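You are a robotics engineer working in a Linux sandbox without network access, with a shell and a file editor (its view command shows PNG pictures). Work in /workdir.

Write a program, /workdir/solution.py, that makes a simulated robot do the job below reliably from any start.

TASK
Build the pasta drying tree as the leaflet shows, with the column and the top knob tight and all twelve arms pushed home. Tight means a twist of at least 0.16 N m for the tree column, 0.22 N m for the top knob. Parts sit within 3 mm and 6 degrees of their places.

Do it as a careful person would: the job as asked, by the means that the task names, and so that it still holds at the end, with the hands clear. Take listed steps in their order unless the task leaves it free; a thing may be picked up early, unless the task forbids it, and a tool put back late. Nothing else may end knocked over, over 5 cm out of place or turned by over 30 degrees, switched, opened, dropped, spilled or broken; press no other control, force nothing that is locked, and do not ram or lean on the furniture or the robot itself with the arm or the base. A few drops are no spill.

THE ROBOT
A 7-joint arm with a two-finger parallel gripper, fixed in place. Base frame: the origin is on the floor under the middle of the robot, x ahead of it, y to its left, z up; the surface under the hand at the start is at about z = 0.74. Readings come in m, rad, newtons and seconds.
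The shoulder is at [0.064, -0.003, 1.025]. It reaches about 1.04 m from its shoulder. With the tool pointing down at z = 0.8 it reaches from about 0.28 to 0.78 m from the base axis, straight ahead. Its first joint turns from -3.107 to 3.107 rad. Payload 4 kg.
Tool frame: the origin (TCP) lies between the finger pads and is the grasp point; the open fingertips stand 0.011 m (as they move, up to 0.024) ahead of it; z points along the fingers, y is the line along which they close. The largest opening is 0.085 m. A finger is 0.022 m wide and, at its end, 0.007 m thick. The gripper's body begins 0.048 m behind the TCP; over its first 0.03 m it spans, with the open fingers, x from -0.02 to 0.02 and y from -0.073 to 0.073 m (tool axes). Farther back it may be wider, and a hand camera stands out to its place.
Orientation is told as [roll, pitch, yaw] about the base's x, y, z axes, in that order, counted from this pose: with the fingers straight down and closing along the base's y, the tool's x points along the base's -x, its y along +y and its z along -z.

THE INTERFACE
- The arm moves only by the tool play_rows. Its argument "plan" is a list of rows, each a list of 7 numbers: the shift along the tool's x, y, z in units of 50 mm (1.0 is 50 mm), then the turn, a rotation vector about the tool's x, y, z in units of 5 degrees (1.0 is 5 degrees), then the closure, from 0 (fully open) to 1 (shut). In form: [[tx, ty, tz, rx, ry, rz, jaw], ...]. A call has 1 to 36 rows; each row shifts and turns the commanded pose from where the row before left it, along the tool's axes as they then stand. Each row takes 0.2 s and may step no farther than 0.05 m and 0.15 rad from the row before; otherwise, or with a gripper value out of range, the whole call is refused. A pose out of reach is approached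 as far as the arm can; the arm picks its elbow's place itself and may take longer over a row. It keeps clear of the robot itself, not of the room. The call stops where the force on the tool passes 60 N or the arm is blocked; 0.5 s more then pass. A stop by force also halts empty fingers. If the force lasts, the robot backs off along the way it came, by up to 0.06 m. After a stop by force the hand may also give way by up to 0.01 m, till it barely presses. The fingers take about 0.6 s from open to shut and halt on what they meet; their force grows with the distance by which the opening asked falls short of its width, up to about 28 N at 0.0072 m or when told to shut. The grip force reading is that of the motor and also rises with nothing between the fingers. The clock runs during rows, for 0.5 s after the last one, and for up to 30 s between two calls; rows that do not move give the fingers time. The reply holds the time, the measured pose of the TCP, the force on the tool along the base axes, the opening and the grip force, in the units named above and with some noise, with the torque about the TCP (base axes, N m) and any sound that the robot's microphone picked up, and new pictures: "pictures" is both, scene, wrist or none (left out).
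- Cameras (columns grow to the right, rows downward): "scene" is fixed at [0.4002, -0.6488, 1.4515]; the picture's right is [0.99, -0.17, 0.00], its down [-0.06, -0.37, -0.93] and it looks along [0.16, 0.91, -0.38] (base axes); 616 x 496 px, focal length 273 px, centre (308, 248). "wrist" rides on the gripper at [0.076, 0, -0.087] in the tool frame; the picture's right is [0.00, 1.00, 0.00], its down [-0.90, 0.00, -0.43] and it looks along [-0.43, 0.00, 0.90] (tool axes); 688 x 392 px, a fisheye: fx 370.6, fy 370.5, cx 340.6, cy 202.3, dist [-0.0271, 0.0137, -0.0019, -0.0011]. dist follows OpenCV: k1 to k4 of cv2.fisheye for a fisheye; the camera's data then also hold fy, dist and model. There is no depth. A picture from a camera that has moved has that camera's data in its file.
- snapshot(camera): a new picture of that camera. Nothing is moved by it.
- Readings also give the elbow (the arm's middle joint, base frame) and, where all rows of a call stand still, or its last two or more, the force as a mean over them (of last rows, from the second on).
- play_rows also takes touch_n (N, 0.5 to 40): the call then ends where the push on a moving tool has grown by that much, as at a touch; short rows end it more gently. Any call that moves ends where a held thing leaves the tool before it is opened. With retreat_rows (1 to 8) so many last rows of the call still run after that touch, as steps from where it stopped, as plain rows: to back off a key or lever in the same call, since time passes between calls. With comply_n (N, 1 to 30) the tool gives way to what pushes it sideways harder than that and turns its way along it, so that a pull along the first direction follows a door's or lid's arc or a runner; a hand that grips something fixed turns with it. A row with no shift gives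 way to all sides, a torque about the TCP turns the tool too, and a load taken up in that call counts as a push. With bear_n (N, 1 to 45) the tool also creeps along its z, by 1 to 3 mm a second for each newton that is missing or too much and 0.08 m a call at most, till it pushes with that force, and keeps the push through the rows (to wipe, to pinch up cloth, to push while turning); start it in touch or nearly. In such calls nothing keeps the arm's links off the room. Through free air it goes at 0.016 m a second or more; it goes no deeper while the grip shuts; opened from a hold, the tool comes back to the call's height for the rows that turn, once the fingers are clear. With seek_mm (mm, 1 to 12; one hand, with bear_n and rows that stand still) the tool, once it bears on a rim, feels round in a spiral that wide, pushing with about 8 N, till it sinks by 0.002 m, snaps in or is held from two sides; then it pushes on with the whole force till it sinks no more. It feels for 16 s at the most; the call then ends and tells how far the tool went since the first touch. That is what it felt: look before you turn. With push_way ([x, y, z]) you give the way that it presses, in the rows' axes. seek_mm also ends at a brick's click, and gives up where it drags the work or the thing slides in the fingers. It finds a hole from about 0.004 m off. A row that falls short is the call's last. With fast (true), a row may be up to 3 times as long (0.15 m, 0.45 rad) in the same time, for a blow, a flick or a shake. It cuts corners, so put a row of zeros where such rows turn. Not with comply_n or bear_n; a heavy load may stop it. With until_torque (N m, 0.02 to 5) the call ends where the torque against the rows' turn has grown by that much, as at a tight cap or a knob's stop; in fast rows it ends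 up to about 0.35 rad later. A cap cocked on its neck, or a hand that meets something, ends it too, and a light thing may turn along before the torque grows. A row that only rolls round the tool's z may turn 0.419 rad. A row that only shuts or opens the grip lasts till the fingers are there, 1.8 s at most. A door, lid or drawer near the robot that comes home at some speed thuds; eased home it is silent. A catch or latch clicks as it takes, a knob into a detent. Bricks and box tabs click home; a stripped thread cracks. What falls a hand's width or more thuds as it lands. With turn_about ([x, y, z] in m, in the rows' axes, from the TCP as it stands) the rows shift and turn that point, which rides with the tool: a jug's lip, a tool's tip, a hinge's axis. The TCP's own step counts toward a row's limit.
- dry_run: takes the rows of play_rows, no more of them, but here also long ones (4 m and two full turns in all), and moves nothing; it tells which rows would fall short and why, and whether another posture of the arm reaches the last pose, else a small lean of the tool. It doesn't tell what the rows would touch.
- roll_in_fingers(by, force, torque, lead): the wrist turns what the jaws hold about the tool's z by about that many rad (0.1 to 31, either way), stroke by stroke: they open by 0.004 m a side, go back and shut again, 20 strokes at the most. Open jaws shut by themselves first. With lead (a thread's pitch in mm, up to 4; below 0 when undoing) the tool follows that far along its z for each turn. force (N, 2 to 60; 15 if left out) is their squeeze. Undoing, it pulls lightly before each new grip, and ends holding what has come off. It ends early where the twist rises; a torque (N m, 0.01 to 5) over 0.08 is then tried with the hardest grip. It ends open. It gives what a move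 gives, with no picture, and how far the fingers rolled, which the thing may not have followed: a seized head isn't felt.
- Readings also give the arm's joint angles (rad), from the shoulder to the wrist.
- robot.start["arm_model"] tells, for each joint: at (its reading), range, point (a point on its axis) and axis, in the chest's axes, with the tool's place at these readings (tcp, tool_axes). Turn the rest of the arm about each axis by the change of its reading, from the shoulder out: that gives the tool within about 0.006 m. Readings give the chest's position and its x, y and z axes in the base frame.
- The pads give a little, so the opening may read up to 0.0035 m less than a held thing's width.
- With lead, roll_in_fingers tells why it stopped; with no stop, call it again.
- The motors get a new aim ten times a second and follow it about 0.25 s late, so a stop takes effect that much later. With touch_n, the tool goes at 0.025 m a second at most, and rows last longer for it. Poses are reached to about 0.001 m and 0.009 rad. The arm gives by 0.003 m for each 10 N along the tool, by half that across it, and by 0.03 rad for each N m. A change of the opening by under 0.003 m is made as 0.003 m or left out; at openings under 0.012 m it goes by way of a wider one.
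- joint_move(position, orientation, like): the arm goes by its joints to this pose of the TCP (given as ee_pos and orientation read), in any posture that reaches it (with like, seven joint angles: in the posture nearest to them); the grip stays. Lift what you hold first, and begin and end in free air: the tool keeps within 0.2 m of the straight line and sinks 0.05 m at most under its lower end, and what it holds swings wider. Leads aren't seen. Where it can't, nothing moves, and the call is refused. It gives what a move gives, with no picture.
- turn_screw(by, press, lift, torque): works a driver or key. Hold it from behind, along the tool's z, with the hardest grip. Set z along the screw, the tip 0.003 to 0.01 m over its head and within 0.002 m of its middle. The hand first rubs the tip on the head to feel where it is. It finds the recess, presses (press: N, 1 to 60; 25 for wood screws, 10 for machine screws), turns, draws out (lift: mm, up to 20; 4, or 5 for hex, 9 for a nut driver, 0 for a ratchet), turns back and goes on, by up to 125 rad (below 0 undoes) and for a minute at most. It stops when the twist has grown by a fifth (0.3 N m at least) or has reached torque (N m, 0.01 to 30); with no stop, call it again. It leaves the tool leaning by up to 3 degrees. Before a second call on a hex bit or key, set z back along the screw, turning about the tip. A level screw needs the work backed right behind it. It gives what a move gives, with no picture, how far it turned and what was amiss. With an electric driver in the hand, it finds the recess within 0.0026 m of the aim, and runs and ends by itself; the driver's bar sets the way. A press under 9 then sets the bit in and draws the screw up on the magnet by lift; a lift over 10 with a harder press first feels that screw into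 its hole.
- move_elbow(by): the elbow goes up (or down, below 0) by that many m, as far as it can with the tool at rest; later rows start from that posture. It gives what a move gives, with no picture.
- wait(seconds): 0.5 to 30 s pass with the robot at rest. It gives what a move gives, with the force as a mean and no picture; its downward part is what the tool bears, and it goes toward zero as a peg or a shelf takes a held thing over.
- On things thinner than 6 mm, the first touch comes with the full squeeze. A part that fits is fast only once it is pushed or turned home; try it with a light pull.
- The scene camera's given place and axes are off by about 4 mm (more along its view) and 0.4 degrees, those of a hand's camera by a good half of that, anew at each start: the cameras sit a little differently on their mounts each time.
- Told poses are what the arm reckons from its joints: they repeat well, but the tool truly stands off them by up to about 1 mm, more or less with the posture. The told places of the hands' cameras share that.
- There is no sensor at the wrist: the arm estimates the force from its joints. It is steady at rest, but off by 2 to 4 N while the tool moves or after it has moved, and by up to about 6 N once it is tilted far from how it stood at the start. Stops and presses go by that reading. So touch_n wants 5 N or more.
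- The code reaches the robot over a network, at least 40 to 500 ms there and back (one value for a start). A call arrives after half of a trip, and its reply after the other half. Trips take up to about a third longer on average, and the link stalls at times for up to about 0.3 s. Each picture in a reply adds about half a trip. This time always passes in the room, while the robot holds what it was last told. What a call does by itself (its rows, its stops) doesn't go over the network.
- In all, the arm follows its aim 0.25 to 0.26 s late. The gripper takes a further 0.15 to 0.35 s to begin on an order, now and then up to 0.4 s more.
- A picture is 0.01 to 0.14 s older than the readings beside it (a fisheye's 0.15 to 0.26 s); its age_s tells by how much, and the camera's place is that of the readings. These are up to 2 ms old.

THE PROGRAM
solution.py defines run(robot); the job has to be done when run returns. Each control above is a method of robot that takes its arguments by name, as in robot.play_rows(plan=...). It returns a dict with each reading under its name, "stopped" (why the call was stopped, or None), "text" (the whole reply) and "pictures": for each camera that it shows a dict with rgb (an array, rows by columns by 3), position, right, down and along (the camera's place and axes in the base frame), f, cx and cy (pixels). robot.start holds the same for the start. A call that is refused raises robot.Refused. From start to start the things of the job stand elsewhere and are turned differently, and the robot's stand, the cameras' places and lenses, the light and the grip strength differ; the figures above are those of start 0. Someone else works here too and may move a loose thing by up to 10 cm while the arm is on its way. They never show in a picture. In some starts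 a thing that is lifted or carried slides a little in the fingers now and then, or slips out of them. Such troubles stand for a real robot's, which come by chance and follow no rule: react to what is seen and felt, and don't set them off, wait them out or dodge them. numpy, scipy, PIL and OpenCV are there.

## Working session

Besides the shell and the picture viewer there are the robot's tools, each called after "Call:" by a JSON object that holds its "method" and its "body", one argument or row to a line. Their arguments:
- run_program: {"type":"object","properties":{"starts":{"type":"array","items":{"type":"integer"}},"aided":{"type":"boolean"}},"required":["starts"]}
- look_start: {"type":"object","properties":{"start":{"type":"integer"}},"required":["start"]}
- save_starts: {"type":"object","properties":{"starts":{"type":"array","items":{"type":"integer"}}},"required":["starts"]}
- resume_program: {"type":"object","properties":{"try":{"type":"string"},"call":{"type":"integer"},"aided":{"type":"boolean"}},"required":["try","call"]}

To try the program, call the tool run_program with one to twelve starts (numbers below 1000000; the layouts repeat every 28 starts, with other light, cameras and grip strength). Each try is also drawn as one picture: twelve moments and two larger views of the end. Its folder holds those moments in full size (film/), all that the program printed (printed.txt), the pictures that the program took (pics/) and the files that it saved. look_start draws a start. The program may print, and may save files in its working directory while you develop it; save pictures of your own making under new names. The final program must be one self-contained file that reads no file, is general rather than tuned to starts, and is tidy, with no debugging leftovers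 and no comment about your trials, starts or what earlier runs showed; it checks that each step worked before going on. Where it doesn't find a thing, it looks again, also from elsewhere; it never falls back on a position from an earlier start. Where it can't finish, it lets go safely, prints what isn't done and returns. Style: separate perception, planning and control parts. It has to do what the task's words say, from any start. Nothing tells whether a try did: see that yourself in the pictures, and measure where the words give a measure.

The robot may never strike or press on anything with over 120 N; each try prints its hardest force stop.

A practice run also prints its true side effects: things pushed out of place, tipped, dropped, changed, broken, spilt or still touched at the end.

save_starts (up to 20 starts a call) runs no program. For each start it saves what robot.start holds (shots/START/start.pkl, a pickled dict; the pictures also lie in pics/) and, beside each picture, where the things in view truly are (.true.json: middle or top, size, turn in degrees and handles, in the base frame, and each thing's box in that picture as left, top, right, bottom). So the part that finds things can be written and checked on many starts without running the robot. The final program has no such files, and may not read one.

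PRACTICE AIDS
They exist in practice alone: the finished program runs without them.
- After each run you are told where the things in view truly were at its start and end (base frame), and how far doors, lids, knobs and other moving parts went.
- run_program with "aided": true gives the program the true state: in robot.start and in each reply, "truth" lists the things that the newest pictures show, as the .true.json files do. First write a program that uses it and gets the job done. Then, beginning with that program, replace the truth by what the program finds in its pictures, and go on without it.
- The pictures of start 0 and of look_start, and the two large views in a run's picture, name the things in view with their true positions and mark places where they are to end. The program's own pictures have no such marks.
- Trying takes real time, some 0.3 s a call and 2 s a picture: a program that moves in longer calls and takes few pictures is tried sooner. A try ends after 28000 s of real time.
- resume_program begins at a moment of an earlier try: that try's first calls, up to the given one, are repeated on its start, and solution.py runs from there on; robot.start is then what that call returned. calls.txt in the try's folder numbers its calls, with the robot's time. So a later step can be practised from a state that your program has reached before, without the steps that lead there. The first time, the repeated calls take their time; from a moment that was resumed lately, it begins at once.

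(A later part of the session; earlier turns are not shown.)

```bash
cd /workdir; cat src/70*.py src/90*.py
```

```text
# ======================================================================================
# Control: looking
# ======================================================================================

class Eyes:
    """Takes the hand camera to where it is needed and keeps the scene up to date."""

    SWEEP_STEP, LEFTMOST, SWEEP_HEIGHT, SAFE_HEIGHT = np.radians(17), np.radians(125), 1.175, 1.04
    SWEEPS = ((0.52, 0.0, 0.0), (0.44, 0.5, 0.35), (0.56, 0.25, -0.3), (0.38, 0.75, 0.0))
    HOLE_CONTRAST, TREE_MOVED, TREE_TURNED = 0.17, 0.0025, np.radians(3)

    def __init__(self, arm, scene, planner):
        self.arm, self.kin, self.scene, self.planner = arm, arm.kin, scene, planner
        self.camera, self.latest = HandCamera(), None
        self.first_bearing, self.bearings, self.sweeps = self.kin.bearing_of(arm.pose.p), [], 0

    def look(self):
        """A view from where the hand is, without what the held part hides."""
        picture = self.arm.picture()
        if self.camera.table_tint is None:
            self.camera.learn_tint([picture])
        self.latest = View(self.camera, picture, self.arm.opening)
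        return self.latest.without([self.arm.load()] if self.arm.held else [])

    def look_from(self, poses, costs, opening=None):
        """A view from the best of the poses that can be reached."""
        spheres = self.arm.spheres(None if self.arm.held else opening)
        poses = self.planner.best_viewpoints(stack(poses), np.array(costs), spheres, self.arm.posture())
        for pose in poses[:2] + poses[3:40:8]:
            with contextlib.suppress(NoWay):
                self.arm.travel(pose, self.scene.obstacles(), opening)
                return self.look()
        raise NoWay("there is no room to look from")

    def look_at(self, point, side, slant, distance, spread=np.pi, aims=((0.35, 0.0),), opening=None):
        """A view of the point, as nearly as there is room from this side, at this slant and from so far."""
        options = list(itertools.product(
            np.arange(-spread, spread + 0.01, np.pi / 12), (0, -0.15, 0.15, -0.35), (0, 0.04, 0.09, 0.16), aims))
        poses = [aimed_at(point, side + a, slant + b, distance + c, *aim) for a, b, c, aim in options]
        return self.look_from(poses, [abs(a) + 1.5 * abs(b) + 5 * c for a, b, c, _ in options], opening)

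    def look_down_on(self, point, turn, distance):
        """A view from straight above, with the camera on this side as seen from the robot."""
        options = list(itertools.product(np.radians(np.arange(-150, 151, 15)), (0.3, 0.15, 0.45), (0, 0.05, 0.12, 0.2)))
        poses = [aimed_at(point, self.kin.bearing_of(point) + a, 0.0, distance + c, b) for a, b, c in options]
        return self.look_from(poses, [abs(a - turn) + abs(b - 0.3) + 8 * c for a, b, c in options], MAX_OPENING)

    def look_across(self, part):
        """Two views of a part on the table, one from either side of it."""
        across, aims = bearing(part.pose.axis) + np.pi / 2, ((0.3, 0.0), (0.3, 0.4), (0.3, -0.4))
        return [self.look_at(part.middle, across + turn, 0.4, 0.22, aims=aims, opening=MAX_OPENING / 2)
                for turn in (0, np.pi)]

    # ---- the table

    def station(self, at, distance, twist, height):
        return holding(CAMERA_PLACE, at_height(self.kin.shoulder + distance * heading(at), height),
                       tool_axes(at - np.pi / 2 + twist))

    def first_sweep(self):
        """Views along an arc over the table: to the left, then to the right, as far as the table goes."""
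        arm, pictures = self.arm, {}
        arm.move(Pose(at_height(arm.pose.p, max(arm.pose.p[2], self.SAFE_HEIGHT + 0.06)), arm.pose.R))
        distance, _, twist = self.SWEEPS[0]
        for steps, ahead in ((range(8), (0.45, 2.0)), (range(-1, -8, -1), (-1.0, 0.08))):
            for at in np.minimum(self.first_bearing + self.SWEEP_STEP * np.array(steps), self.LEFTMOST):
                try:
                    arm.travel(self.station(at, distance, twist, self.SWEEP_HEIGHT), [Wall(self.SAFE_HEIGHT * UP, UP)])
                except NoWay:
                    break
                view = self.look()
                pictures[at] = view.picture
                seen = wrap(self.kin.bearing_of(table_points([view], self.kin.shoulder)) - at)
                if np.sum((seen > ahead[0]) & (seen < ahead[1])) < 200 or at == self.LEFTMOST:
                    break
        if not pictures:
            raise Trouble("there is no way to look over the table")
        self.bearings = list(pictures)
        self.camera.learn_tint(pictures.values())
        return [View(self.camera, picture, MAX_OPENING) for picture in pictures.values()]

    def sweep(self):
        """Views along the arc again, each time from somewhere else."""
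        self.sweeps += 1
        distance, phase, twist = self.SWEEPS[self.sweeps % len(self.SWEEPS)]
        height = max([self.SWEEP_HEIGHT] + [part.reversed().p[2] + 0.14 for part in self.scene.mounted])
        bearings, views = np.minimum(np.sort(self.bearings) + (phase - 0.5) * self.SWEEP_STEP, self.LEFTMOST), []
        options = list(itertools.product((0, 0.06), (0, 0.05)))
        for at in bearings[::1 if self.kin.bearing_of(self.arm.pose.p) < bearings.mean() else -1]:
            with contextlib.suppress(NoWay):
                poses = [self.station(at, distance - less, twist, height + rise) for less, rise in options]
                views.append(self.look_from(poses, [8 * (less + rise) for less, rise in options], MAX_OPENING))
        if not views:
            raise Trouble("there is no way to look over the table")
        return views

    def survey(self):
        """Finds the table and all that is on it, and the camera's mounting error."""
        scene, views = self.scene, self.first_sweep()
        scene.table = find_table(views, scene.shoulder)
        scene.leaflet = find_leaflet(views, scene.table)
        scene.racks = find_racks([view.without(scene.screens()) for view in views], scene.table)
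        finder = Finder(views, scene)
        bases = finder.standing(BASE)
        if not (bases and finder.standing(COLUMN)):
            views += self.sweep()
        self.calibrate(bases[:1] + finder.standing(HUB)[:3], views)
        self.take_stock(views)
        views += [self.look_down_on(scene.base.middle, turn, distance)
                  for turn, distance in ((-2.2, 0.33), (-1.6, 0.22), (0.0, 0.22), (1.6, 0.22), (2.2, 0.33))]
        self.calibrate([scene.base] + scene.of_kind(HUB) + scene.of_kind(SPACER), views)
        self.take_stock(views)

    def calibrate(self, parts, views):
        fit = OutlineFit(parts, [sliding(0.01)] * len(parts), views, calibrate=True)
        fit.run(0.012)
        fit.run(0.004)

    def take_stock(self, views):
        """Finds the racks, the base, the tree on it and the parts that are still loose."""
        scene = self.scene
        scene.racks = find_racks([view.without(scene.screens()) for view in views], scene.table) or scene.racks
        bases = Finder(views, replace(scene, mounted=[])).standing(BASE, 0.35 if scene.mounted else 0.6)
        if not scene.mounted:
            if not bases:
                raise Lost("the base was not found")
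            scene.base = bases[0]
        else:
            if bases and level_distance(bases[0].middle, scene.base.middle) > 0.004:
                scene.move_tree(bases[0].middle - scene.base.middle)
            self.check_tree()
            if not all(arm.support for arm in scene.built(ARM)):
                self.inspect_arms()
        scene.loose = []
        for kind, count in KIT.items():
            if left := count - len(scene.built(kind)) - bool(self.arm.held and self.arm.held.kind is kind):
                scene.loose += sorted(Finder(views, scene).all_of(kind, left), key=scene.trust, reverse=True)[:left]
        trace("stock", ' '.join(f"{part.kind.name[0]}{part.support:.2f}" + ('' if part.plumb or part.kind is ARM else f'{part.middle.round(3)}{part.pose.axis.round(2)}') for part in scene.loose))

    # ---- single parts

    def refit(self, part, views):
        """A better estimate of a loose part, which takes its place in the scene."""
        views = [view.without([thing for thing in self.scene.mounted if thing.middle[2] > part.middle[2]])
                 for view in views]
        guess = part
        if part.kind is KNOB or not (part.plumb or part.kind is ARM):
            guess = likeliest_rest(part, views, self.scene.ground(part.core().mean(0)))
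        if guess.plumb:
            shift = sighted(guess, views, 0.5)
            better = None if shift is None else replace(guess, pose=guess.pose.shifted(shift))
        else:
            better = seen_lying(guess, views)
        if better is None or better.support < 0.4 or part.kind is ARM and self.scene.is_rail(better):
            self.scene.misses.append(part.middle)
            raise Lost(f"the {part.kind.name} is no longer where it was seen")
        trace("refit", part.kind.name, better.support, (better.middle - part.middle) * 1e3, better.middle)
        self.scene.loose[self.scene.loose.index(part)] = better
        return better

    def hole_turn(self, hub, views):
        """The turn that brings the hub's x onto one of its holes, or None if they are not seen."""
        turn, contrast = hole_yaw(hub, views)
        trace("   yaw", np.degrees(turn), contrast, np.degrees(bearing(hub.pose.R[:, 0]) + turn) % 90)
        return turn if contrast > self.HOLE_CONTRAST else None

    def check_held(self):
        """Takes the pose of the part in the hand from the latest view; it has to sit about as it was taken."""
        arm, expected = self.arm, self.arm.load()
        sitting = expected.kind is ARM and sitting_in_hand(expected, arm.pose, self.latest, self.scene.woodwork())
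        found = sitting or seen_in_hand(expected, arm.pose, self.latest)
        trace("held", found.kind.name, support(expected, [self.latest]), found.support, "foot",
              expected.pose.local(found.pose.p) @ expected.pose.R.T @ arm.pose.R * 1e3, "tip",
              np.degrees(turn_vector(found.pose.R @ expected.pose.R.T) @ arm.pose.R[:, 1]), arm.opening * 1e3)
        if sitting or found.support > 0.33:
            arm.held = Held(found.kind, found.pose.inverse() @ arm.pose)
        slipped = not sitting if found.kind is ARM else arm.load().pose.gap(expected.pose)[0] > 0.007
        if slipped or not arm.grips(found.kind):
            raise BadGrip(f"the {found.kind.name} has shifted in the fingers")

    # ---- the tree

    def past_arms(self, view):
        """The view without the arms that may hide a part of the trunk."""
        towards = unit(at_height(view.pose.p - self.scene.base.pose.p, 0))
        return view.without([arm for arm in self.scene.built(ARM) if arm.pose.axis @ towards > -0.35])

    def track(self, part, view):
        """Shifts the tree to where the view shows this part of it; returns how far, infinite if it is not seen."""
        shift = sighted(part, [self.past_arms(view)], 0.45, 0.7)
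        if shift is None:
            return np.inf
        self.scene.move_tree(shift)
        return np.linalg.norm(shift)

    def trunk(self):
        """What is known to stand on the axis of the tree, as one part."""
        parts = [part for part in self.scene.built(COLUMN, HUB, SPACER) if part.support]
        return stacked(parts) if parts else self.scene.base

    def check_tree(self):
        """Looks from two sides for where the tree stands, for its last part and for the holes of its hubs.

        Returns whether the holes of all hubs were seen.
        """
        scene, hubs, last = self.scene, self.scene.built(HUB), self.scene.built(COLUMN, HUB, SPACER, KNOB)[-1]
        point = scene.on_axis(min(last.pose.p[2], stack_height(1)) + 0.014 + 0.04 * (last.kind is COLUMN))
        views = [self.look_at(point, bearing(self.arm.pose.world(CAMERA_PLACE) - point), 1.0, 0.21)]
        views.append(self.look_at(point, bearing(views[0].pose.p - point) - np.copysign(1.3, self.arm.posture()[5]),
                                  1.0, 0.21))
        views = [self.past_arms(view) for view in views]
        shift = sighted(self.trunk(), views, 0.5)
        if shift is None:
            raise Lost("the tree is no longer where it was seen")
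        scene.move_tree(shift)
        trace("tree", shift * 1e3, scene.base.pose.p)
        if not last.support:
            last.support = float(sighted(last, views, 0.33) is not None)
            scene.mounted = [part for part in scene.mounted if part is not last or last.support]
        turns = {hub: turn for hub in scene.built(HUB) if (turn := self.hole_turn(hub, views)) is not None}
        self.turn_hubs(turns)
        return len(turns) == len(hubs)

    def turn_hubs(self, turns):
        """Takes over measured turns of hubs; hubs that the knob locks can only turn with the whole tree."""
        common = np.median(list(turns.values())) if turns and self.scene.built(KNOB) else 0.0
        common *= abs(common) > self.TREE_TURNED
        self.scene.move_tree(turn=common)
        for hub, turn in turns.items():
            hub.pose = hub.pose @ spin(turn - common)

    def confirm(self, part):
        """Checks that a part that was put on the axis of the tree is there."""
        if not part.support:
            view = self.look()
            part.support = float(sighted(part, [view], 0.4) is not None)
            if not part.support or self.track(self.trunk(), view) > self.TREE_MOVED:
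                self.check_tree()
        if not part.support:
            raise Lost(f"the {part.kind.name} is not on the tree")

    def sight_post(self, post, in_doubt):
        """Looks past the held part at the base or the rod below; returns whether the hand had to go elsewhere."""
        view = self.look()
        self.check_held()
        moved = self.track(post, view.without(self.scene.built(HUB, SPACER)))
        if post.kind is BASE and moved == np.inf:
            raise Lost("the base is no longer where it was seen")
        if post.kind is BASE or moved <= self.TREE_MOVED and not in_doubt:
            return False
        self.check_tree()
        return True

    def measure_hole(self, hub, way):
        """Looks past the held arm at the hole that faces this way; returns its pose as it is seen."""
        aims = list(itertools.product((0.55, 0.35), (-0.3, 0.3)))
        self.look_at(hub.middle + HUB.radius * way, bearing(way), 0.92, 0.22, np.pi / 4, aims)
        self.check_held()
        view = self.past_arms(self.latest.without([self.arm.load()]))
        if self.track(self.trunk(), view) > self.TREE_MOVED:
            self.check_tree()
        offset = hole_offset(hub, max(hole_poses(hub.pose), key=lambda hole: hole.axis @ way).axis, view)
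        if offset is None:
            self.check_tree()
        turn, rise = offset or (0.0, 0.0)
        self.turn_hubs({hub: turn})
        return max(self.scene.free_holes(hub), key=lambda hole: hole.axis @ way).shifted(rise * UP)

    def hanging_in(self, hole, views):
        """The arm that the views show in this hole, or None."""
        core = self.scene.built(HUB, SPACER, KNOB)
        arm = seen_in_hole(hole, [view.without(core) for view in views])
        trace("   hanging", arm.support, self.scene.protrusion(arm) * 1e3, np.degrees(np.arcsin(-arm.pose.axis[2])),
              np.degrees(wrap(bearing(arm.pose.axis) - bearing(hole.axis))))
        return arm if arm.support > 0.3 else None

    def inspect_arms(self):
        """Looks down on all four sides of the tree and takes the arms as they are seen in their holes."""
        scene, hubs = self.scene, self.scene.built(HUB)
        views = [self.look_down_on(hole.advanced(0.11).p, wrap(self.arm.posture()[5]), 0.27)
                 for hole in hole_poses(hubs[1].pose)]
        shift = sighted(self.trunk(), [self.past_arms(view.without(scene.built(KNOB))) for view in views], 0.4)
        if shift is not None:
            scene.move_tree(shift)
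        arms = [self.hanging_in(hole, views) for hub in hubs for hole in hole_poses(hub.pose)]
        scene.mounted = scene.built(COLUMN, HUB, SPACER, KNOB) + [arm for arm in arms if arm]


# ======================================================================================
# The job
# ======================================================================================

class Job:
    """The steps of the leaflet. Each can be begun again after trouble."""

    LEVELS = ("bottom", "middle", "top")
    ATTEMPTS, YAW_TOLERANCE = 10, np.radians(3)

    def __init__(self, robot):
        self.arm = Arm(robot)
        self.scene = Scene(self.arm.kin.shoulder)
        self.planner = GraspPlanner(self.arm.kin, self.scene)
        self.eyes = Eyes(self.arm, self.scene, self.planner)
        self.hands = Hands(self.arm, self.eyes)
        self.left = list(self.steps())

    def steps(self):
        yield "looking over the table", self.eyes.survey
        yield "setting the column on its stud", self.set_column
        yield "screwing the column tight", self.screw_column
        for level, name in enumerate(self.LEVELS):
            yield f"fitting the {name} hub", functools.partial(self.fit_hub, level)
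            yield f"fitting the {name} spacer", functools.partial(self.fit_spacer, level)
        yield "staggering the hubs", self.stagger_hubs
        yield "setting the knob on the rod", self.set_knob
        yield "screwing the knob tight", self.screw_knob
        yield "making room at the arms", self.free_arms
        for (level, name), count in itertools.product(enumerate(self.LEVELS), range(1, 5)):
            yield f"fitting arm {count} of the {name} hub", functools.partial(self.fit_arms, level, count)
        yield "checking that all arms are home", self.check_arms

    def work(self):
        """Does the steps in their order, up to one that keeps failing."""
        while self.left and self.persist(*self.left[0]):
            del self.left[0]

    def persist(self, name, step):
        trace("STEP", name)
        trouble = None
        for attempt in range(self.ATTEMPTS):
            try:
                if trouble and self.scene.base:
                    self.recover(trouble, thorough=attempt > 1 and attempt % 2 == 0)
                step()
                return True
            except Trouble as error:
                trouble = error
            except (ValueError, IndexError) as error:
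                trouble = Lost(f"the pictures gave too little to compute with ({error})")
            print(f"Trouble while {name}: {trouble}.")
            trace("TROUBLE", trouble)
        return False

    def recover(self, trouble, thorough):
        """Gives up a bad grip, and looks over the table again if something is not in its place."""
        if self.arm.held and isinstance(trouble, BadGrip):
            self.hands.put_aside()
        if thorough or isinstance(trouble, Lost):
            self.eyes.take_stock(self.eyes.sweep())
        if self.arm.held and thorough:
            self.hands.put_aside()

    def stand_clear(self):
        """Puts down what is still held and takes the hand up and away from the tree."""
        arm = self.arm
        with contextlib.suppress(Trouble):
            if arm.held:
                self.hands.put_aside()
        with contextlib.suppress(Trouble):
            if self.scene.base and arm.pose.p[2] < stack_height(3) + 0.07:
                self.eyes.look_down_on(self.scene.on_axis(stack_height(3)), wrap(arm.posture()[5]), 0.25)

    def rod(self):
        return Part(ROD, upright(self.scene.on_axis(stack_height(0))))

    def set_column(self):
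        if not self.scene.built(COLUMN):
            self.hands.mount(COLUMN, self.scene.base, TABLE_Z + BASE.length - FREE_DROP)
        self.eyes.confirm(self.scene.built(COLUMN)[0])

    def screw_column(self):
        self.screw_tight(self.hands.screw_column, self.scene.built(COLUMN)[0])

    def screw_tight(self, screw, part):
        if not any(screw(part) for _ in range(4)):
            raise Trouble(f"the {part.kind.name} does not get tight")
        self.eyes.check_tree()

    def fit_hub(self, level):
        hubs = self.scene.built(HUB)
        if len(hubs) == level:
            yaw = bearing(hubs[-1].pose.R[:, 0]) + HUB_STAGGER if hubs else self.planner.first_hub_yaw()
            self.hands.mount(HUB, self.rod(), stack_height(level), yaw)
        hub = self.scene.built(HUB)[level]
        self.eyes.confirm(hub)
        if (turn := self.eyes.hole_turn(hub, [self.eyes.latest])) is not None:
            self.eyes.turn_hubs({hub: turn})

    def fit_spacer(self, level):
        if len(self.scene.built(SPACER)) == level:
            self.hands.mount(SPACER, self.rod(), stack_height(level) + HUB.length)
        self.eyes.confirm(self.scene.built(SPACER)[level])

    def stagger_hubs(self):
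        """Turns the upper hubs until each stands 30 degrees on from the one below."""
        hubs = self.scene.built(HUB)
        for _ in range(6):
            if not self.eyes.check_tree():
                raise Trouble("the holes of a hub are not seen")
            yaws = np.array([bearing(hub.pose.R[:, 0]) for hub in hubs])
            errors = wrap(yaws - yaws[0] - HUB_STAGGER * np.arange(3), np.pi / 2)
            if np.ptp(errors) < self.YAW_TOLERANCE:
                return
            wrong = 1 if abs(errors[1]) > self.YAW_TOLERANCE / 2 else 2
            self.hands.turn_hub(hubs[wrong], -errors[wrong])
        raise Trouble("the hubs do not stay staggered")

    def set_knob(self):
        if not self.scene.built(KNOB):
            self.hands.mount(KNOB, self.rod(), stack_height(0) + ROD.length - FREE_DROP)
        self.eyes.confirm(self.scene.built(KNOB)[0])

    def screw_knob(self):
        self.screw_tight(self.hands.screw_knob, self.scene.built(KNOB)[0])

    def free_arms(self):
        """Pushes out the arms that lie cornered, while the tree is still slim; what fails is left for later."""
        for _ in range(3):
            cornered = [arm for arm in self.scene.of_kind(ARM) if self.planner.cornered(arm)]
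            if not cornered:
                break
            try:
                self.hands.shove(max(cornered, key=self.scene.trust))
            except Trouble as trouble:
                print(f"Trouble while making room at an arm: {trouble}.")
                trace("TROUBLE", trouble)
                self.eyes.take_stock(self.eyes.sweep())

    def fit_arms(self, level, count):
        hub = self.scene.built(HUB)[level]
        while len(self.scene.arms_of(hub)) < count:
            self.hands.plug_in(hub)
            for _ in range(2):
                if standing_out := self.scene.standing_out(2 * PROTRUSION):
                    self.hands.push_home(standing_out[0])

    def check_arms(self):
        """Looks at all arms; fits those that are missing and pushes home those that stand out."""
        for _ in range(KIT[ARM]):
            self.eyes.inspect_arms()
            if standing_out := self.scene.standing_out(PROTRUSION):
                self.hands.push_home(standing_out[0])
            elif len(self.scene.built(ARM)) == KIT[ARM]:
                return
            for level in range(3):
                self.fit_arms(level, 4)
        raise Trouble("not all arms stay home")


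def run(robot):
    job = Job(robot)
    try:
        job.work()
    finally:
        job.stand_clear()
        print("Not done: " + "; ".join(name for name, _ in job.left) + "." if job.left else "The tree is built.")
```

```bash
cd /workdir; cat src/80*.py; cat tmp/slip.py
```

```text
# ======================================================================================
# Control: handling the parts
# ======================================================================================

class Hands:
    """Picks parts up, fits them and lets them go."""

    STROKE = 0.9

    def __init__(self, arm, eyes):
        self.arm, self.eyes, self.scene, self.planner = arm, eyes, eyes.scene, eyes.planner

    def go(self, pose, opening=None):
        self.arm.travel(pose, self.scene.obstacles(), opening)

    # ---- taking and leaving

    def fetch(self, kind, targets):
        """Sees to it that a part of this kind is held with a grasp that suits one of the targets."""
        arm, planner = self.arm, self.planner
        if arm.held and arm.held.kind is kind and planner.placings(arm.held, targets, arm.posture()):
            return
        if arm.held:
            self.put_aside()
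        placing = planner.placing_table(kind, targets)
        if placing.max() <= 0:
            raise NoWay(f"the place of the {kind.name} cannot be reached")
        for _ in range(4):
            if self.pick_up(kind, placing):
                return
            upturned = kind is KNOB and any(knob.pose.axis[2] < -0.3 for knob in self.scene.of_kind(KNOB))
            if self.pick_up(kind, planner.placing_table(kind, planner.free_places(kind, arm.pose.p, upturned)[::4])):
                self.put_aside()
            elif parts := self.scene.of_kind(kind):
                self.shove(max(parts, key=self.scene.trust))
            else:
                break
        raise Lost(f"no {kind.name} is seen where it can be picked up")

    def pick_up(self, kind, placing):
        """Picks up a part with a grasp that suits placing; returns whether there was room to take one."""
        arm, planner = self.arm, self.planner
        for _ in range(4):
            if not (pick := planner.next_pick(kind, placing, arm.posture())):
                break
            trace("pick", kind.name, pick.score, "lean", np.arccos(-pick.grasp.axis[2]), pick.grasp.p * 1e3)
            views = self.examine(pick)
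            part = self.eyes.refit(pick.part, views)
            as_thought = abs(part.pose.axis @ pick.part.pose.axis) > 0.95
            if as_thought and (pick := planner.best_pick(part, placing, arm.posture())):
                trace("   anew", pick.score, pick.opening * 1e3, "lean", np.arccos(-pick.grasp.axis[2]), pick.grasp.p * 1e3)
                if kind is HUB:
                    pick = pick.spun(self.eyes.hole_turn(Part(HUB, pick.frame), views) or 0.0)
                self.lift(pick)
                return True
        return False

    def examine(self, pick):
        """Close views of the part to be picked; the last one is from the start of the pick."""
        kind, views = pick.part.kind, []
        start = pick.tool.advanced(-self.planner.BACK_OFF)
        if not pick.part.plumb:
            options = list(itertools.product((-0.09, 0.09, -0.06, 0.06, 0.0), (0.02, 0.07, 0.14)))
            poses = [start.shifted(aside * start.R[:, 1] + rise * UP) for aside, rise in options]
            costs = [3 * rise - 6 * abs(aside) for aside, rise in options]
            views.append(self.eyes.look_from(poses, costs, pick.opening))
        elif kind is HUB and unit(start.world(CAMERA_PLACE) - pick.part.middle)[2] > 0.75:
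            views.append(self.eyes.look_at(pick.part.middle, bearing(start.R[:, 0]), 0.9, 0.18))
        self.go(start, pick.opening)
        return views + [self.eyes.look()]

    def lift(self, pick):
        part, start = pick.part, pick.tool.advanced(-self.planner.BACK_OFF)
        if np.any(np.array([*self.arm.pose.gap(start), abs(self.arm.opening - pick.opening)]) > (0.02, 0.12, 0.005)):
            self.go(start, pick.opening)
        try:
            self.take_hold(part.kind, pick.frame, pick.grasp)
        except Lost:
            self.scene.misses.append(part.middle)
            raise
        self.scene.loose.remove(part)
        self.arm.move(self.arm.aim.shifted(self.planner.LIFT * UP), step=0.012)

    def shove(self, part):
        """Pushes a part that cannot be picked up towards where it can, and looks where it has gone."""
        arm, eyes = self.arm, self.eyes
        part = eyes.refit(part, eyes.look_across(part))
        push, (above, *path) = ShovePlanner(self.planner, part).plan()
        trace("shove", part.middle * 1e3, path[0].p * 1e3, push.length * push.way * 1e3, push.turn, path[0].R.T.ravel())
        arm.grip(0)
        self.go(above)
        for pose in path:
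            if arm.push(pose, step=0.004, touch_n=7):
                break
        trace("shoved", (arm.pose.p - path[-1].p) * 1e3, arm.force)
        arm.move(arm.pose.shifted(-0.004 * push.way))
        arm.move(arm.aim.shifted(above.p - path[0].p))
        eyes.take_stock(eyes.look_across(push.outcome(part)) + eyes.sweep())

    def approach(self, pose):
        """Brings the open fingers round a part, the last stretch ready to stop at a touch."""
        self.arm.move(pose.advanced(-0.03))
        if self.arm.push(pose, step=0.005, touch_n=9) and self.arm.pose.gap(pose)[0] > 0.003:
            self.arm.move(pose.advanced(-0.05))
            raise Lost("the fingers met something on their way to a part")

    def close_on(self, kind, opening=0.0):
        self.arm.grip(opening)
        if not self.arm.grips(kind):
            width = self.arm.opening
            self.let_go(kind)
            raise Lost(f"the fingers closed to {1000 * width:.0f} mm and not on the {kind.name}")

    def take_hold(self, kind, frame, hold):
        """Grasps a part with this pose, so that it can be carried."""
        self.approach(frame @ hold)
        self.close_on(kind)
        error = (frame @ hold).inverse() @ self.arm.pose
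        self.arm.held = Held(kind, hold @ Pose(error.p * (1, 0, 1), about(1, turn_vector(error.R)[1])))

    def let_go(self, kind):
        """Opens the fingers and draws them back."""
        self.arm.held = None
        self.arm.grip(open_width(kind))
        self.arm.move(self.arm.aim.advanced(-self.planner.RETREAT), step=0.012)

    def bring(self, targets):
        """Carries the held part to the way in of one of the targets; returns the part's pose at that target."""
        held = self.arm.held
        for target, frame in self.planner.placings(held, targets, self.arm.posture())[:6]:
            with contextlib.suppress(NoWay):
                self.go((frame @ held.grasp).shifted(target.way_out))
                return frame
        raise BadGrip(f"the {held.kind.name} cannot be brought to its place as it is held")

    def put_aside(self):
        """Sets the held part down on a free spot of the table; on its side if it cannot be stood up as it is held."""
        arm, held = self.arm, self.arm.held
        try:
            frame = self.bring(self.planner.free_places(held.kind, arm.pose.p))
        except BadGrip:
            frame = self.bring(self.planner.free_places(held.kind, arm.pose.p, on_side=True))
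        arm.move((frame @ held.grasp).shifted(0.03 * UP), step=0.012)
        arm.push((frame @ held.grasp).shifted(-(SET_DOWN_GAP + 0.003) * UP), step=0.004, touch_n=6)
        arm.push(arm.pose.shifted(0.002 * UP))
        self.scene.loose.append(Part(held.kind, frame.shifted(-SET_DOWN_GAP * UP), 1.0))
        self.let_go(held.kind)

    # ---- the parts on the axis of the tree

    def foot_height(self):
        return self.arm.load().pose.p[2]

    def hover(self, target, post, in_doubt):
        """Brings the held part over the post, which has to be seen there; returns the part's pose at the target."""
        def centred(pose):
            return Pose(self.scene.on_axis(pose.p[2]), pose.R)

        frame = self.bring([replace(target, pose=centred(target.pose))])
        if self.eyes.sight_post(replace(post, pose=centred(post.pose)), in_doubt):
            frame = self.bring([replace(target, pose=centred(target.pose))])
        return centred(frame)

    def find_post(self, frame, top, tries):
        """Lowers the held part until the post with this top is in its bore.

        Returns the tool's pose for the part at the frame, or None if the bore was not found.
        The knob has to sink the furthest, because the rim of its bore also lets it sink when it is held askew.
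        """
        arm, inside = self.arm, top - frame.p[2]
        enough = 0.75 * inside if arm.held.kind is KNOB else min(0.009, inside / 2)
        across = unit(at_height(arm.pose.R[:, 1], 0))
        for offset in search_offsets(0.0018 * np.cross(UP, across), 0.0018 * across, tries):
            seated = (frame @ arm.held.grasp).shifted(offset)
            above = seated.shifted((inside + 0.005) * UP)
            arm.move(above)
            arm.push(above.shifted(-min(0.02, inside + 0.0115) * UP), step=0.003, touch_n=6)
            trace("peck", offset * 1e3, (self.foot_height() - top) * 1e3, arm.force)
            if self.foot_height() < top - enough:
                return seated
            if self.foot_height() > top + 0.003:
                break
            arm.move(above)
        arm.move(above.shifted(0.02 * UP))
        return None

    def lower(self, seated, rest):
        """Lowers the held part along its post until something bears it at about this height."""
        for _ in range(3):
            self.arm.push(seated.shifted(-0.007 * UP), step=0.005, touch_n=8)
            if self.foot_height() < rest + 0.006:
                break

    def mount(self, kind, post, rest, yaw=0.0):
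        """Fetches a part and leaves it on the post, with its foot at the height rest."""
        arm, top = self.arm, post.pose.p[2] + post.kind.length
        clear = top + (0.045 if kind is COLUMN else 0.025)
        target = Target(upright(self.scene.on_axis(rest), yaw), (clear - rest) * UP, kind is HUB)
        self.fetch(kind, [target])
        frame = target.pose
        try:
            for in_doubt, tries in ((False, 5), (True, 25)):
                frame = self.hover(target, post, in_doubt)
                if seated := self.find_post(frame, top, tries):
                    break
            else:
                raise BadGrip(f"the {kind.name} does not go on its post")
            if top - rest > FREE_DROP + 0.001:
                self.lower(seated, rest)
            trace("rest", (self.foot_height() - rest) * 1e3, arm.force)
            if self.foot_height() < rest - 0.0045:
                arm.move(arm.pose.shifted((clear - self.foot_height()) * UP))
                raise Lost(f"there is nothing under the {kind.name}")
            arm.push(arm.pose.shifted(0.0012 * UP))
        except Lost:
            if arm.held or level_distance(arm.pose.p, frame.p) > 0.05:
                raise
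        self.scene.mounted.append(Part(kind, frame))
        self.let_go(kind)

    def reach_round(self, part, holds, turn):
        """Brings the open fingers round a mounted part for turning it; earlier holds are preferred."""
        frame, hold = self.planner.mounted_grip(
            part, stack(holds), 0.1 * np.arange(len(holds)), self.arm.posture(), turn)
        self.go((frame @ hold).advanced(-self.planner.RETREAT), max(open_width(part.kind), 0.04))
        self.approach(frame @ hold)
        return frame, hold

    def turn_hub(self, hub, turn):
        """Turns a hub that sits on the rod."""
        holds = [grasp(HUB, lean, -0.005, level, high)
                 for lean, level in ((1.4, 0.013), (1.2, 0.01), (1.0, 0.007), (0.8, 0.004)) for high in (False, True)]
        frame, hold = self.reach_round(hub, holds, turn)
        self.close_on(HUB)
        self.arm.play([frame @ spin(angle) @ hold for angle in np.linspace(0, turn, int(abs(turn) / 0.06) + 2)[1:]])
        hub.pose = hub.pose @ spin(turn)
        self.let_go(HUB)

    # ---- the threads

    def spin_down(self, part, hold, seat, torque):
        """Rolls a part down its thread to the height seat; returns whether the twist rose to the torque there.

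        The open fingers stay round it.
        """
        left, stop = 2 * np.pi * (part.pose.p[2] - seat) / THREAD_PITCH + 8, None
        self.reach_round(part, [hold], -1.5)
        while left > 2 and not stop:
            self.arm.keep_elbow_up(0.05)
            angle, stop = self.arm.roll(min(left, 12.0), torque)
            left -= max(angle, 1.0)
        part.pose = upright(self.scene.on_axis(seat))
        return TORQUE_MET in (stop or "")

    def screw_knob(self, knob):
        """Screws the knob down and, once it bears its torque, well beyond that; returns whether it is tight."""
        tight = self.spin_down(knob, grasp(KNOB, 0.0, 0.0, KNOB_CENTRE - 0.012), stack_height(3), KNOB_TORQUE)
        if tight:
            self.arm.roll(1.0, 1.8 * KNOB_TORQUE)
        self.let_go(KNOB)
        return tight

    def screw_column(self, column):
        """Spins the column down by its rod and tightens it by its shaft; returns whether it is tight.

        The torque on a leaning hand is only roughly known. So two short strokes in a row have to meet about twice
        the torque, and a last one goes on until the fingers slip, with a grip too light to turn the base.
        """
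        self.spin_down(column, grasp(ROD, 0.0, 0.0, COLUMN.length - 0.035), TABLE_Z + BASE_HEIGHT, 0.1)
        self.let_go(ROD)
        holds = [grasp(COLUMN, lean, -0.009, 0.07) for lean in (0.85, 0.7, 1.1)]
        frame, hold = self.reach_round(column, holds, -self.STROKE)
        turns, firm = [], False
        while not firm and len(turns) < 10 and turns.count(np.inf) < 4:
            turns.append(self.stroke(frame, hold, 1.85 * COLUMN_TORQUE))
            firm = len(turns) > 1 and max(turns[-2:]) < 0.35
        if firm:
            self.stroke(frame, hold, 3.75 * COLUMN_TORQUE, COLUMN.grip_width - 0.005)
        self.let_go(COLUMN)
        return firm

    def stroke(self, frame, hold, torque, opening=0.0):
        """Turns the column slowly and goes back open; returns how soon it met the torque, infinite if it did not."""
        arm = self.arm
        self.close_on(COLUMN, opening)
        stop = arm.play([frame @ spin(-angle) @ hold for angle in np.arange(0.04, self.STROKE, 0.04)],
                        until_torque=torque)
        turned = -turn_vector(arm.pose.R @ (frame @ hold).R.T)[2]
        trace("tighten", turned, stop, arm.reply["ft_torque"], arm.force, arm.reply["grip_force"])
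        arm.grip(open_width(COLUMN))
        arm.play([frame @ spin(-angle) @ hold for angle in np.linspace(turned, 0, int(abs(turned) / 0.1) + 2)[1:]])
        return turned if TORQUE_MET in (stop or "") else np.inf

    # ---- the arms

    def plug_in(self, hub):
        """Fetches an arm and pushes it home in a free hole of the hub."""
        arm, scene = self.arm, self.scene
        targets = [hole_target(hole) for hole in scene.free_holes(hub)]
        self.fetch(ARM, targets)
        self.eyes.look()
        self.eyes.check_held()
        options = self.planner.placings(arm.held, targets, arm.posture())
        if not options:
            raise BadGrip("the arm cannot be brought to a hole as it is held")
        hole = self.eyes.measure_hole(hub, options[0][0].pose.axis)
        frame = self.bring([hole_target(hole)])
        with contextlib.suppress(Lost):
            if not Insertion(arm, frame).from_outside():
                raise Trouble("the arm does not go into its hole")
        self.release_in(hole)

    def release_in(self, hole):
        """Lets an arm go in a hole and looks whether it is home; if in doubt, also from above."""
        scene = self.scene
        scene.mounted.append(hanging(hole))
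        self.let_go(ARM)
        seen = self.eyes.hanging_in(hole, [self.eyes.look()])
        if seen and seen.support > 0.45 and scene.protrusion(seen) < 2 * PROTRUSION:
            scene.mounted[-1] = seen
        else:
            self.eyes.inspect_arms()
            if not any(part.distance(hole.advanced(0.04).p) < 0.004 for part in scene.built(ARM)):
                raise Lost("the arm is not in its hole")

    def push_home(self, part):
        """Takes hold of an arm that stands out of its hole and pushes it to the bottom."""
        holes = [hole for hub in self.scene.built(HUB) for hole in hole_poses(hub.pose)]
        hole = min(holes, key=lambda hole: part.distance(hole.advanced(0.03).p))
        part.support = 0.0
        frame, hold = self.planner.mounted_grip(part, *grasp_choices(ARM), self.arm.posture())
        self.go((frame @ hold).advanced(-self.planner.RETREAT), open_width(ARM))
        self.take_hold(ARM, frame, hold)
        out = max(self.scene.protrusion(part), 0.0)
        self.scene.mounted.remove(part)
        with contextlib.suppress(Lost):
            Insertion(self.arm, frame.advanced(-out)).from_inside()
        self.release_in(hole)


class Insertion:
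    """Pushes the held arm into a hole by feel; frame is its pose at the bottom. Depths count from there outwards.

    Resistance is the force reading plus a share for how far the tool lags behind its aim, which is less noisy.
    """

    OUTSIDE, ENTERED, NEARLY, PRESSED, FORCED = 0.025, 0.014, 0.0025, -0.0025, -0.0065
    STIFFNESS = 1500.0
    BIAS, TOUCH, RUBBING, BOTTOM = 2.5, 3.9, 5.8, 4.8

    def __init__(self, arm, frame):
        self.arm, self.way, self.home = arm, frame.axis, frame @ arm.held.grasp
        self.tare()

    def tare(self):
        self.free_force, self.free_lag = self.arm.force, self.arm.pose.p - self.arm.aim.p

    @property
    def depth(self):
        return (self.arm.pose.p - self.free_lag - self.home.p) @ self.way

    def press(self, depth, step=0.002):
        """Aims the tip at this depth; returns the resistance."""
        self.arm.push(self.home.shifted(depth * self.way), step)
        force = self.arm.force - self.free_force
        trace("   press", depth * 1e3, "at", self.depth * 1e3, "F",
              np.array([force @ self.way, force @ np.cross(UP, self.way), force[2]]))
        return force @ self.way + self.STIFFNESS * (self.depth - depth)

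    def give_way(self):
        """Follows the sideways force, which would wedge the arm in the hole."""
        force = self.arm.force - self.free_force
        aside = force - (force @ self.way) * self.way
        self.home = self.home.shifted(0.0004 * max(np.linalg.norm(aside) - 1.5, 0) * unit(aside))

    def ease_off(self):
        """Takes the push off: a tree that is let go while it is tipped flings the arm out."""
        for _ in range(5):
            if self.press(self.depth - 0.0005) < self.TOUCH:
                break

    def from_outside(self):
        """Feels for the hole and pushes on to its bottom; returns whether it got there, else it draws out."""
        first = self.home
        for offset in search_offsets(0.0018 * UP, 0.0018 * np.cross(UP, self.way), 13):
            self.home = first.shifted(offset)
            self.press(self.OUTSIDE, 0.006)
            self.tare()
            trace("probe", offset * 1e3)
            if self.press(self.ENTERED) < self.RUBBING and self.from_inside():
                return True
            self.press(self.OUTSIDE, 0.005)
        self.press(0.035, 0.006)
        return False

    def from_inside(self):
        """Pushes on until something does more than rub; returns whether that was at the depth of the bottom."""
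        for depth in np.arange(self.NEARLY, max(self.depth - 0.002, 2 * self.NEARLY), 0.0045)[::-1]:
            self.give_way()
            if (nearly := self.press(depth, 0.004)) > self.RUBBING:
                self.ease_off()
                return False
        self.give_way()
        felt = any(self.press(depth) > min(nearly, self.BIAS) + self.BOTTOM for depth in (self.PRESSED, self.FORCED))
        self.ease_off()
        return felt


from rundbg import *
import time
cases=[('056_start24',319),('060_start34',342),('069_start614',557),('059_start28',452),('060_start29',479),('060_start30',554),('060_start32',425),('060_start32',616),('060_start32',710),('066_start40',320),('068_start501',251),('068_start501',380),('068_start59',519),('069_start610',337),('069_start610',446),('069_start610',511),('069_start611',476),('069_start614',974),('069_start615',539)]
def load():
    out=[]
    for n,i in cases:
        r=Run(n); st=r.state(i); out.append((n,i,st['held'].part(r.pose(i)),r.pose(i),r.view(i),st['scene']))
    return out
def desc(found,exp,tool):
    pads=tool.advanced(PAD_CENTRE).p
    tip=turn_vector(found.pose.R@exp.pose.R.T)@tool.R[:,1]
    a,b=found.pose.local(pads),exp.pose.local(pads)
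    return f"tip {tip:+.2f} slide {1e3*(b[2]-a[2]):+5.1f} depth {1e3*np.linalg.norm((a-b)[:2]):4.1f} sup {found.support:.2f}"
def ways(guess,tool,tip=0.2,along=0.002):
    across=tool.R[:,1]; normal=np.cross(across,guess.pose.axis)
    return hinged(guess,tool.advanced(PAD_CENTRE).p,[0.001*across,along*guess.pose.axis,0.003*normal],[tip*across,0.005*normal])
if __name__=='__main__':
  for n,i,exp,tool,v,sc in load():
    print(n,i)
    pads=tool.advanced(PAD_CENTRE).p
    for t0 in (0,-0.4,0.4):
        g=replace(exp,pose=exp.pose.turned(pads,t0*tool.R[:,1]))
        line=fitted(g,ways(g,tool),[v],0.005)
        s=lengthwise_shift(line,[v]); g2=replace(line,pose=line.pose.advanced(s))
        f=fitted(g2,ways(g2,tool,0.1),[v],0.005)
        print('   ',t0,desc(line,exp,tool),'|',desc(f,exp,tool))
```

```bash
cd /workdir/tmp; cat ed.py rundbg.py; python3 slip.py
```

```text
def sub(path, old, new, count=1):
    path='/workdir/src/'+path if '/' not in path else path
    s=open(path).read(); assert old in s, (path, old); open(path,'w').write(s.replace(old,new,count))
def between(path, a, b, new):
    path='/workdir/src/'+path if '/' not in path else path
    s=open(path).read(); i=s.index(a); j=s.index(b,i) if b else len(s); open(path,'w').write(s[:i]+new+s[j:])
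import sys; sys.path.insert(0,'/workdir/tmp')
import pickle, io, glob
import lib
from lib import *
from dbg import canvas, dots, draw, crop, mont
np.set_printoptions(precision=4,suppress=True,linewidth=200)
class _U(pickle.Unpickler):
    def persistent_load(s,pid): return getattr(lib,pid[1])
def thaw(b): return None if b is None else _U(io.BytesIO(b)).load()
def stream(f):
    out=[]
    try:
        with open(f,'rb') as h:
            while True: out.append(pickle.load(h))
    except (EOFError,FileNotFoundError): pass
    return out
class Run:
    def __init__(s,name):
        s.dir=sorted(glob.glob(f'/workdir/runs/{name}*'))[0]
        s.calls={c['i']:c for c in stream(s.dir+'/calls.pkl')}
        s.states=stream(s.dir+'/states.pkl')
        s.pics=[i for i,c in s.calls.items() if c['pic']]
        s.files=dict(zip(s.pics,sorted(glob.glob(s.dir+'/pics/*_wrist.png'),key=lambda f:int(f.split('/')[-1].split('_')[0]))[1:]))
    def pose(s,i):
        r=s.calls[i]['r']; return Pose(np.array(r['ee_pos']),Rotation.from_euler('xyz',r['orientation']).as_matrix()@TOOL_DOWN)
    def state(s,i):
        c=s.calls.get(i)
        if c and c.get('state'): return thaw(c['state'])
        return thaw([b for k,_,b in s.states if k<=i][-1])
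    def picture(s,i):
        p=dict(s.calls[i]['pic']); p['rgb']=cv2.imread(s.files[i])[...,::-1].copy(); return p
    def view(s,i,camera=None):
        return View(camera or s.state(i)['camera'],s.picture(i),s.calls[i]['r']['width'])
    def truth(s,i,name=''):
        return [t for t in s.calls[i]['r'].get('truth',[]) if name in t['name']]
    def arm(s,i):
        st=s.state(i); a=Arm.__new__(Arm); a.kin=st['kin']; a.closure=st['closure']; a.read(s.calls[i]['r']); a.aim=a.pose; return a
056_start24 319
    0 tip -0.51 slide  +1.3 depth  0.4 sup 0.40 | tip -0.60 slide +77.7 depth  1.8 sup 0.28
    -0.4 tip -0.61 slide  +0.3 depth  2.3 sup 0.57 | tip -0.62 slide +79.2 depth  3.7 sup 0.30
    0.4 tip -0.50 slide  -0.7 depth  1.1 sup 0.44 | tip -0.58 slide +79.3 depth  0.5 sup 0.31
060_start34 342
    0 tip -0.56 slide  +0.0 depth  1.2 sup 0.41 | tip -0.72 slide +84.0 depth  0.6 sup 0.95
    -0.4 tip -0.60 slide  +1.2 depth  0.3 sup 0.57 | tip -0.73 slide +84.1 depth  0.6 sup 0.95
    0.4 tip +0.35 slide  -0.9 depth  1.7 sup 0.41 | tip +0.15 slide +82.6 depth  3.9 sup 0.54
069_start614 557
    0 tip -0.12 slide  -0.1 depth  1.1 sup 0.25 | tip -0.12 slide  +7.9 depth  1.9 sup 0.93
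    -0.4 tip -0.13 slide  +0.2 depth  1.4 sup 0.25 | tip -0.12 slide  +8.2 depth  2.1 sup 0.93
    0.4 tip -0.11 slide  -0.2 depth  0.5 sup 0.25 | tip -0.12 slide  +7.8 depth  1.5 sup 0.91
059_start28 452
    0 tip -0.01 slide  -0.0 depth  0.8 sup 0.47 | tip -0.06 slide +16.8 depth  1.8 sup 0.44
    -0.4 tip -0.02 slide  -2.3 depth  2.1 sup 0.47 | tip -0.07 slide +14.8 depth  3.9 sup 0.43
    0.4 tip +0.39 slide  +0.1 depth  0.3 sup 0.12 | tip +0.37 slide +75.8 depth  2.4 sup 0.25
060_start29 479
    0 tip -0.00 slide  -0.1 depth  0.9 sup 0.89 | tip +0.00 slide -12.3 depth  1.0 sup 0.52
    -0.4 tip +0.01 slide  -2.5 depth  1.0 sup 0.57 | tip +0.01 slide -14.8 depth  1.4 sup 0.50
    0.4 tip +0.06 slide  -0.8 depth  1.3 sup 0.51 | tip +0.05 slide -28.0 depth  2.9 sup 0.58
060_start30 554
    0 tip -0.02 slide  +0.6 depth  2.1 sup 0.75 | tip -0.01 slide  +2.2 depth  1.0 sup 0.74
    -0.4 tip -0.12 slide  -1.9 depth  2.4 sup 0.34 | tip -0.00 slide -82.8 depth  3.6 sup 0.27
    0.4 tip +0.34 slide  -0.3 depth  0.8 sup 0.41 | tip +0.34 slide +43.6 depth  1.0 sup 0.17
060_start32 425
    0 tip +0.00 slide  -0.9 depth  1.0 sup 0.86 | tip +0.00 slide +79.3 depth  1.5 sup 0.39
    -0.4 tip +0.02 slide  -4.6 depth  1.1 sup 0.65 | tip +0.01 slide +75.7 depth  1.9 sup 0.32
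    0.4 tip +0.25 slide  -3.3 depth  3.5 sup 0.50 | tip +0.03 slide +77.7 depth  2.5 sup 0.37
060_start32 616
    0 tip -0.03 slide  +0.7 depth  2.1 sup 0.68 | tip -0.02 slide  +1.0 depth  1.8 sup 0.67
    -0.4 tip +0.14 slide  -4.7 depth  4.0 sup 0.36 | tip +0.12 slide  +2.0 depth  5.5 sup 0.38
    0.4 tip +0.24 slide  -0.9 depth  1.1 sup 0.28 | tip +0.09 slide  +2.3 depth  3.8 sup 0.33
060_start32 710
    0 tip -0.01 slide  +0.3 depth  1.7 sup 0.62 | tip +0.01 slide +80.7 depth  2.5 sup 0.38
    -0.4 tip +0.39 slide  -8.3 depth  2.9 sup 0.36 | tip +0.38 slide +71.8 depth  7.5 sup 0.30
    0.4 tip +0.33 slide  -1.2 depth  6.3 sup 0.46 | tip +0.37 slide +78.8 depth  8.2 sup 0.27
066_start40 320
    0 tip +0.02 slide  +0.4 depth  1.5 sup 0.86 | tip +0.01 slide  +0.2 depth  1.0 sup 0.85
    -0.4 tip +0.03 slide  -0.7 depth  1.6 sup 0.49 | tip +0.04 slide  -6.1 depth  0.9 sup 0.40
    0.4 tip +0.07 slide  -2.0 depth  4.0 sup 0.40 | tip +0.05 slide -82.0 depth  3.3 sup 0.25
068_start501 251
    0 tip -0.00 slide  +0.1 depth  0.3 sup 0.99 | tip +0.01 slide +80.7 depth  1.2 sup 0.88
    -0.4 tip +0.00 slide  -2.8 depth  0.8 sup 0.80 | tip -0.02 slide +30.3 depth  1.3 sup 0.84
    0.4 tip +0.04 slide  -5.3 depth  0.5 sup 0.52 | tip -0.00 slide  +0.2 depth  0.3 sup 0.99
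068_start501 380
    0 tip -0.13 slide  +0.1 depth  3.1 sup 0.98 | tip -0.13 slide  +0.1 depth  3.5 sup 0.98
    -0.4 tip -0.14 slide  +0.0 depth  2.8 sup 0.98 | tip -0.13 slide  +0.1 depth  3.4 sup 0.98
    0.4 tip -0.11 slide  -4.6 depth  2.3 sup 0.51 | tip -0.11 slide  -4.9 depth  2.1 sup 0.50
068_start59 519
    0 tip +0.01 slide  +2.5 depth  1.9 sup 0.46 | tip +0.01 slide +82.5 depth  1.1 sup 0.45
    -0.4 tip +0.00 slide  -1.9 depth  0.6 sup 0.43 | tip +0.01 slide +78.3 depth  1.4 sup 0.52
    0.4 tip +0.40 slide  +0.0 depth  0.0 sup 0.00 | tip +0.50 slide -80.6 depth  1.5 sup 0.26
069_start610 337
    0 tip -0.01 slide  +0.4 depth  2.4 sup 0.80 | tip +0.01 slide +80.2 depth  2.2 sup 0.26
    -0.4 tip -0.00 slide  -2.0 depth  1.7 sup 0.80 | tip +0.01 slide +77.7 depth  2.1 sup 0.32
    0.4 tip +0.01 slide  +0.1 depth  1.3 sup 0.56 | tip +0.01 slide +79.9 depth  1.7 sup 0.26
069_start610 446
    0 tip +0.00 slide  +0.1 depth  0.4 sup 0.40 | tip -0.00 slide +80.1 depth  0.6 sup 0.25
    -0.4 tip -0.00 slide  +0.0 depth  0.3 sup 0.40 | tip +0.00 slide +80.0 depth  0.5 sup 0.25
    0.4 tip +0.33 slide  -0.7 depth  4.7 sup 0.19 | tip +0.23 slide +79.4 depth  8.1 sup 0.25
069_start610 511
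    0 tip -0.00 slide  +0.4 depth  0.6 sup 0.72 | tip +0.01 slide +80.4 depth  0.2 sup 0.26
    -0.4 tip +0.01 slide  -2.9 depth  0.2 sup 0.70 | tip +0.01 slide +76.3 depth  0.6 sup 0.39
    0.4 tip +0.04 slide  -0.3 depth  1.6 sup 0.41 | tip +0.03 slide +79.8 depth  1.4 sup 0.29
069_start611 476
    0 tip +0.11 slide  -0.7 depth  0.5 sup 0.61 | tip +0.25 slide -29.4 depth  0.8 sup 0.30
    -0.4 tip +0.12 slide  -9.2 depth  5.0 sup 0.53 | tip +0.29 slide -24.4 depth  3.2 sup 0.27
    0.4 tip +0.24 slide  -0.7 depth  0.7 sup 0.35 | tip +0.30 slide -28.7 depth  1.8 sup 0.28
069_start614 974
    0 tip -0.04 slide  -0.4 depth  1.8 sup 0.72 | tip -0.02 slide  +2.5 depth  4.2 sup 0.72
    -0.4 tip +0.10 slide  -6.8 depth  2.3 sup 0.62 | tip +0.12 slide -24.6 depth  1.2 sup 0.26
    0.4 tip +0.42 slide  +0.1 depth  1.1 sup 0.09 | tip +0.43 slide +16.0 depth  3.3 sup 0.17
069_start615 539
    0 tip -0.09 slide  -1.1 depth  4.1 sup 0.75 | tip -0.08 slide  -0.7 depth  5.2 sup 0.73
    -0.4 tip -0.10 slide  -1.3 depth  3.7 sup 0.76 | tip -0.09 slide  -0.8 depth  5.1 sup 0.74
    0.4 tip -0.01 slide  -5.5 depth  2.5 sup 0.59 | tip -0.08 slide  -0.8 depth  4.9 sup 0.73
```

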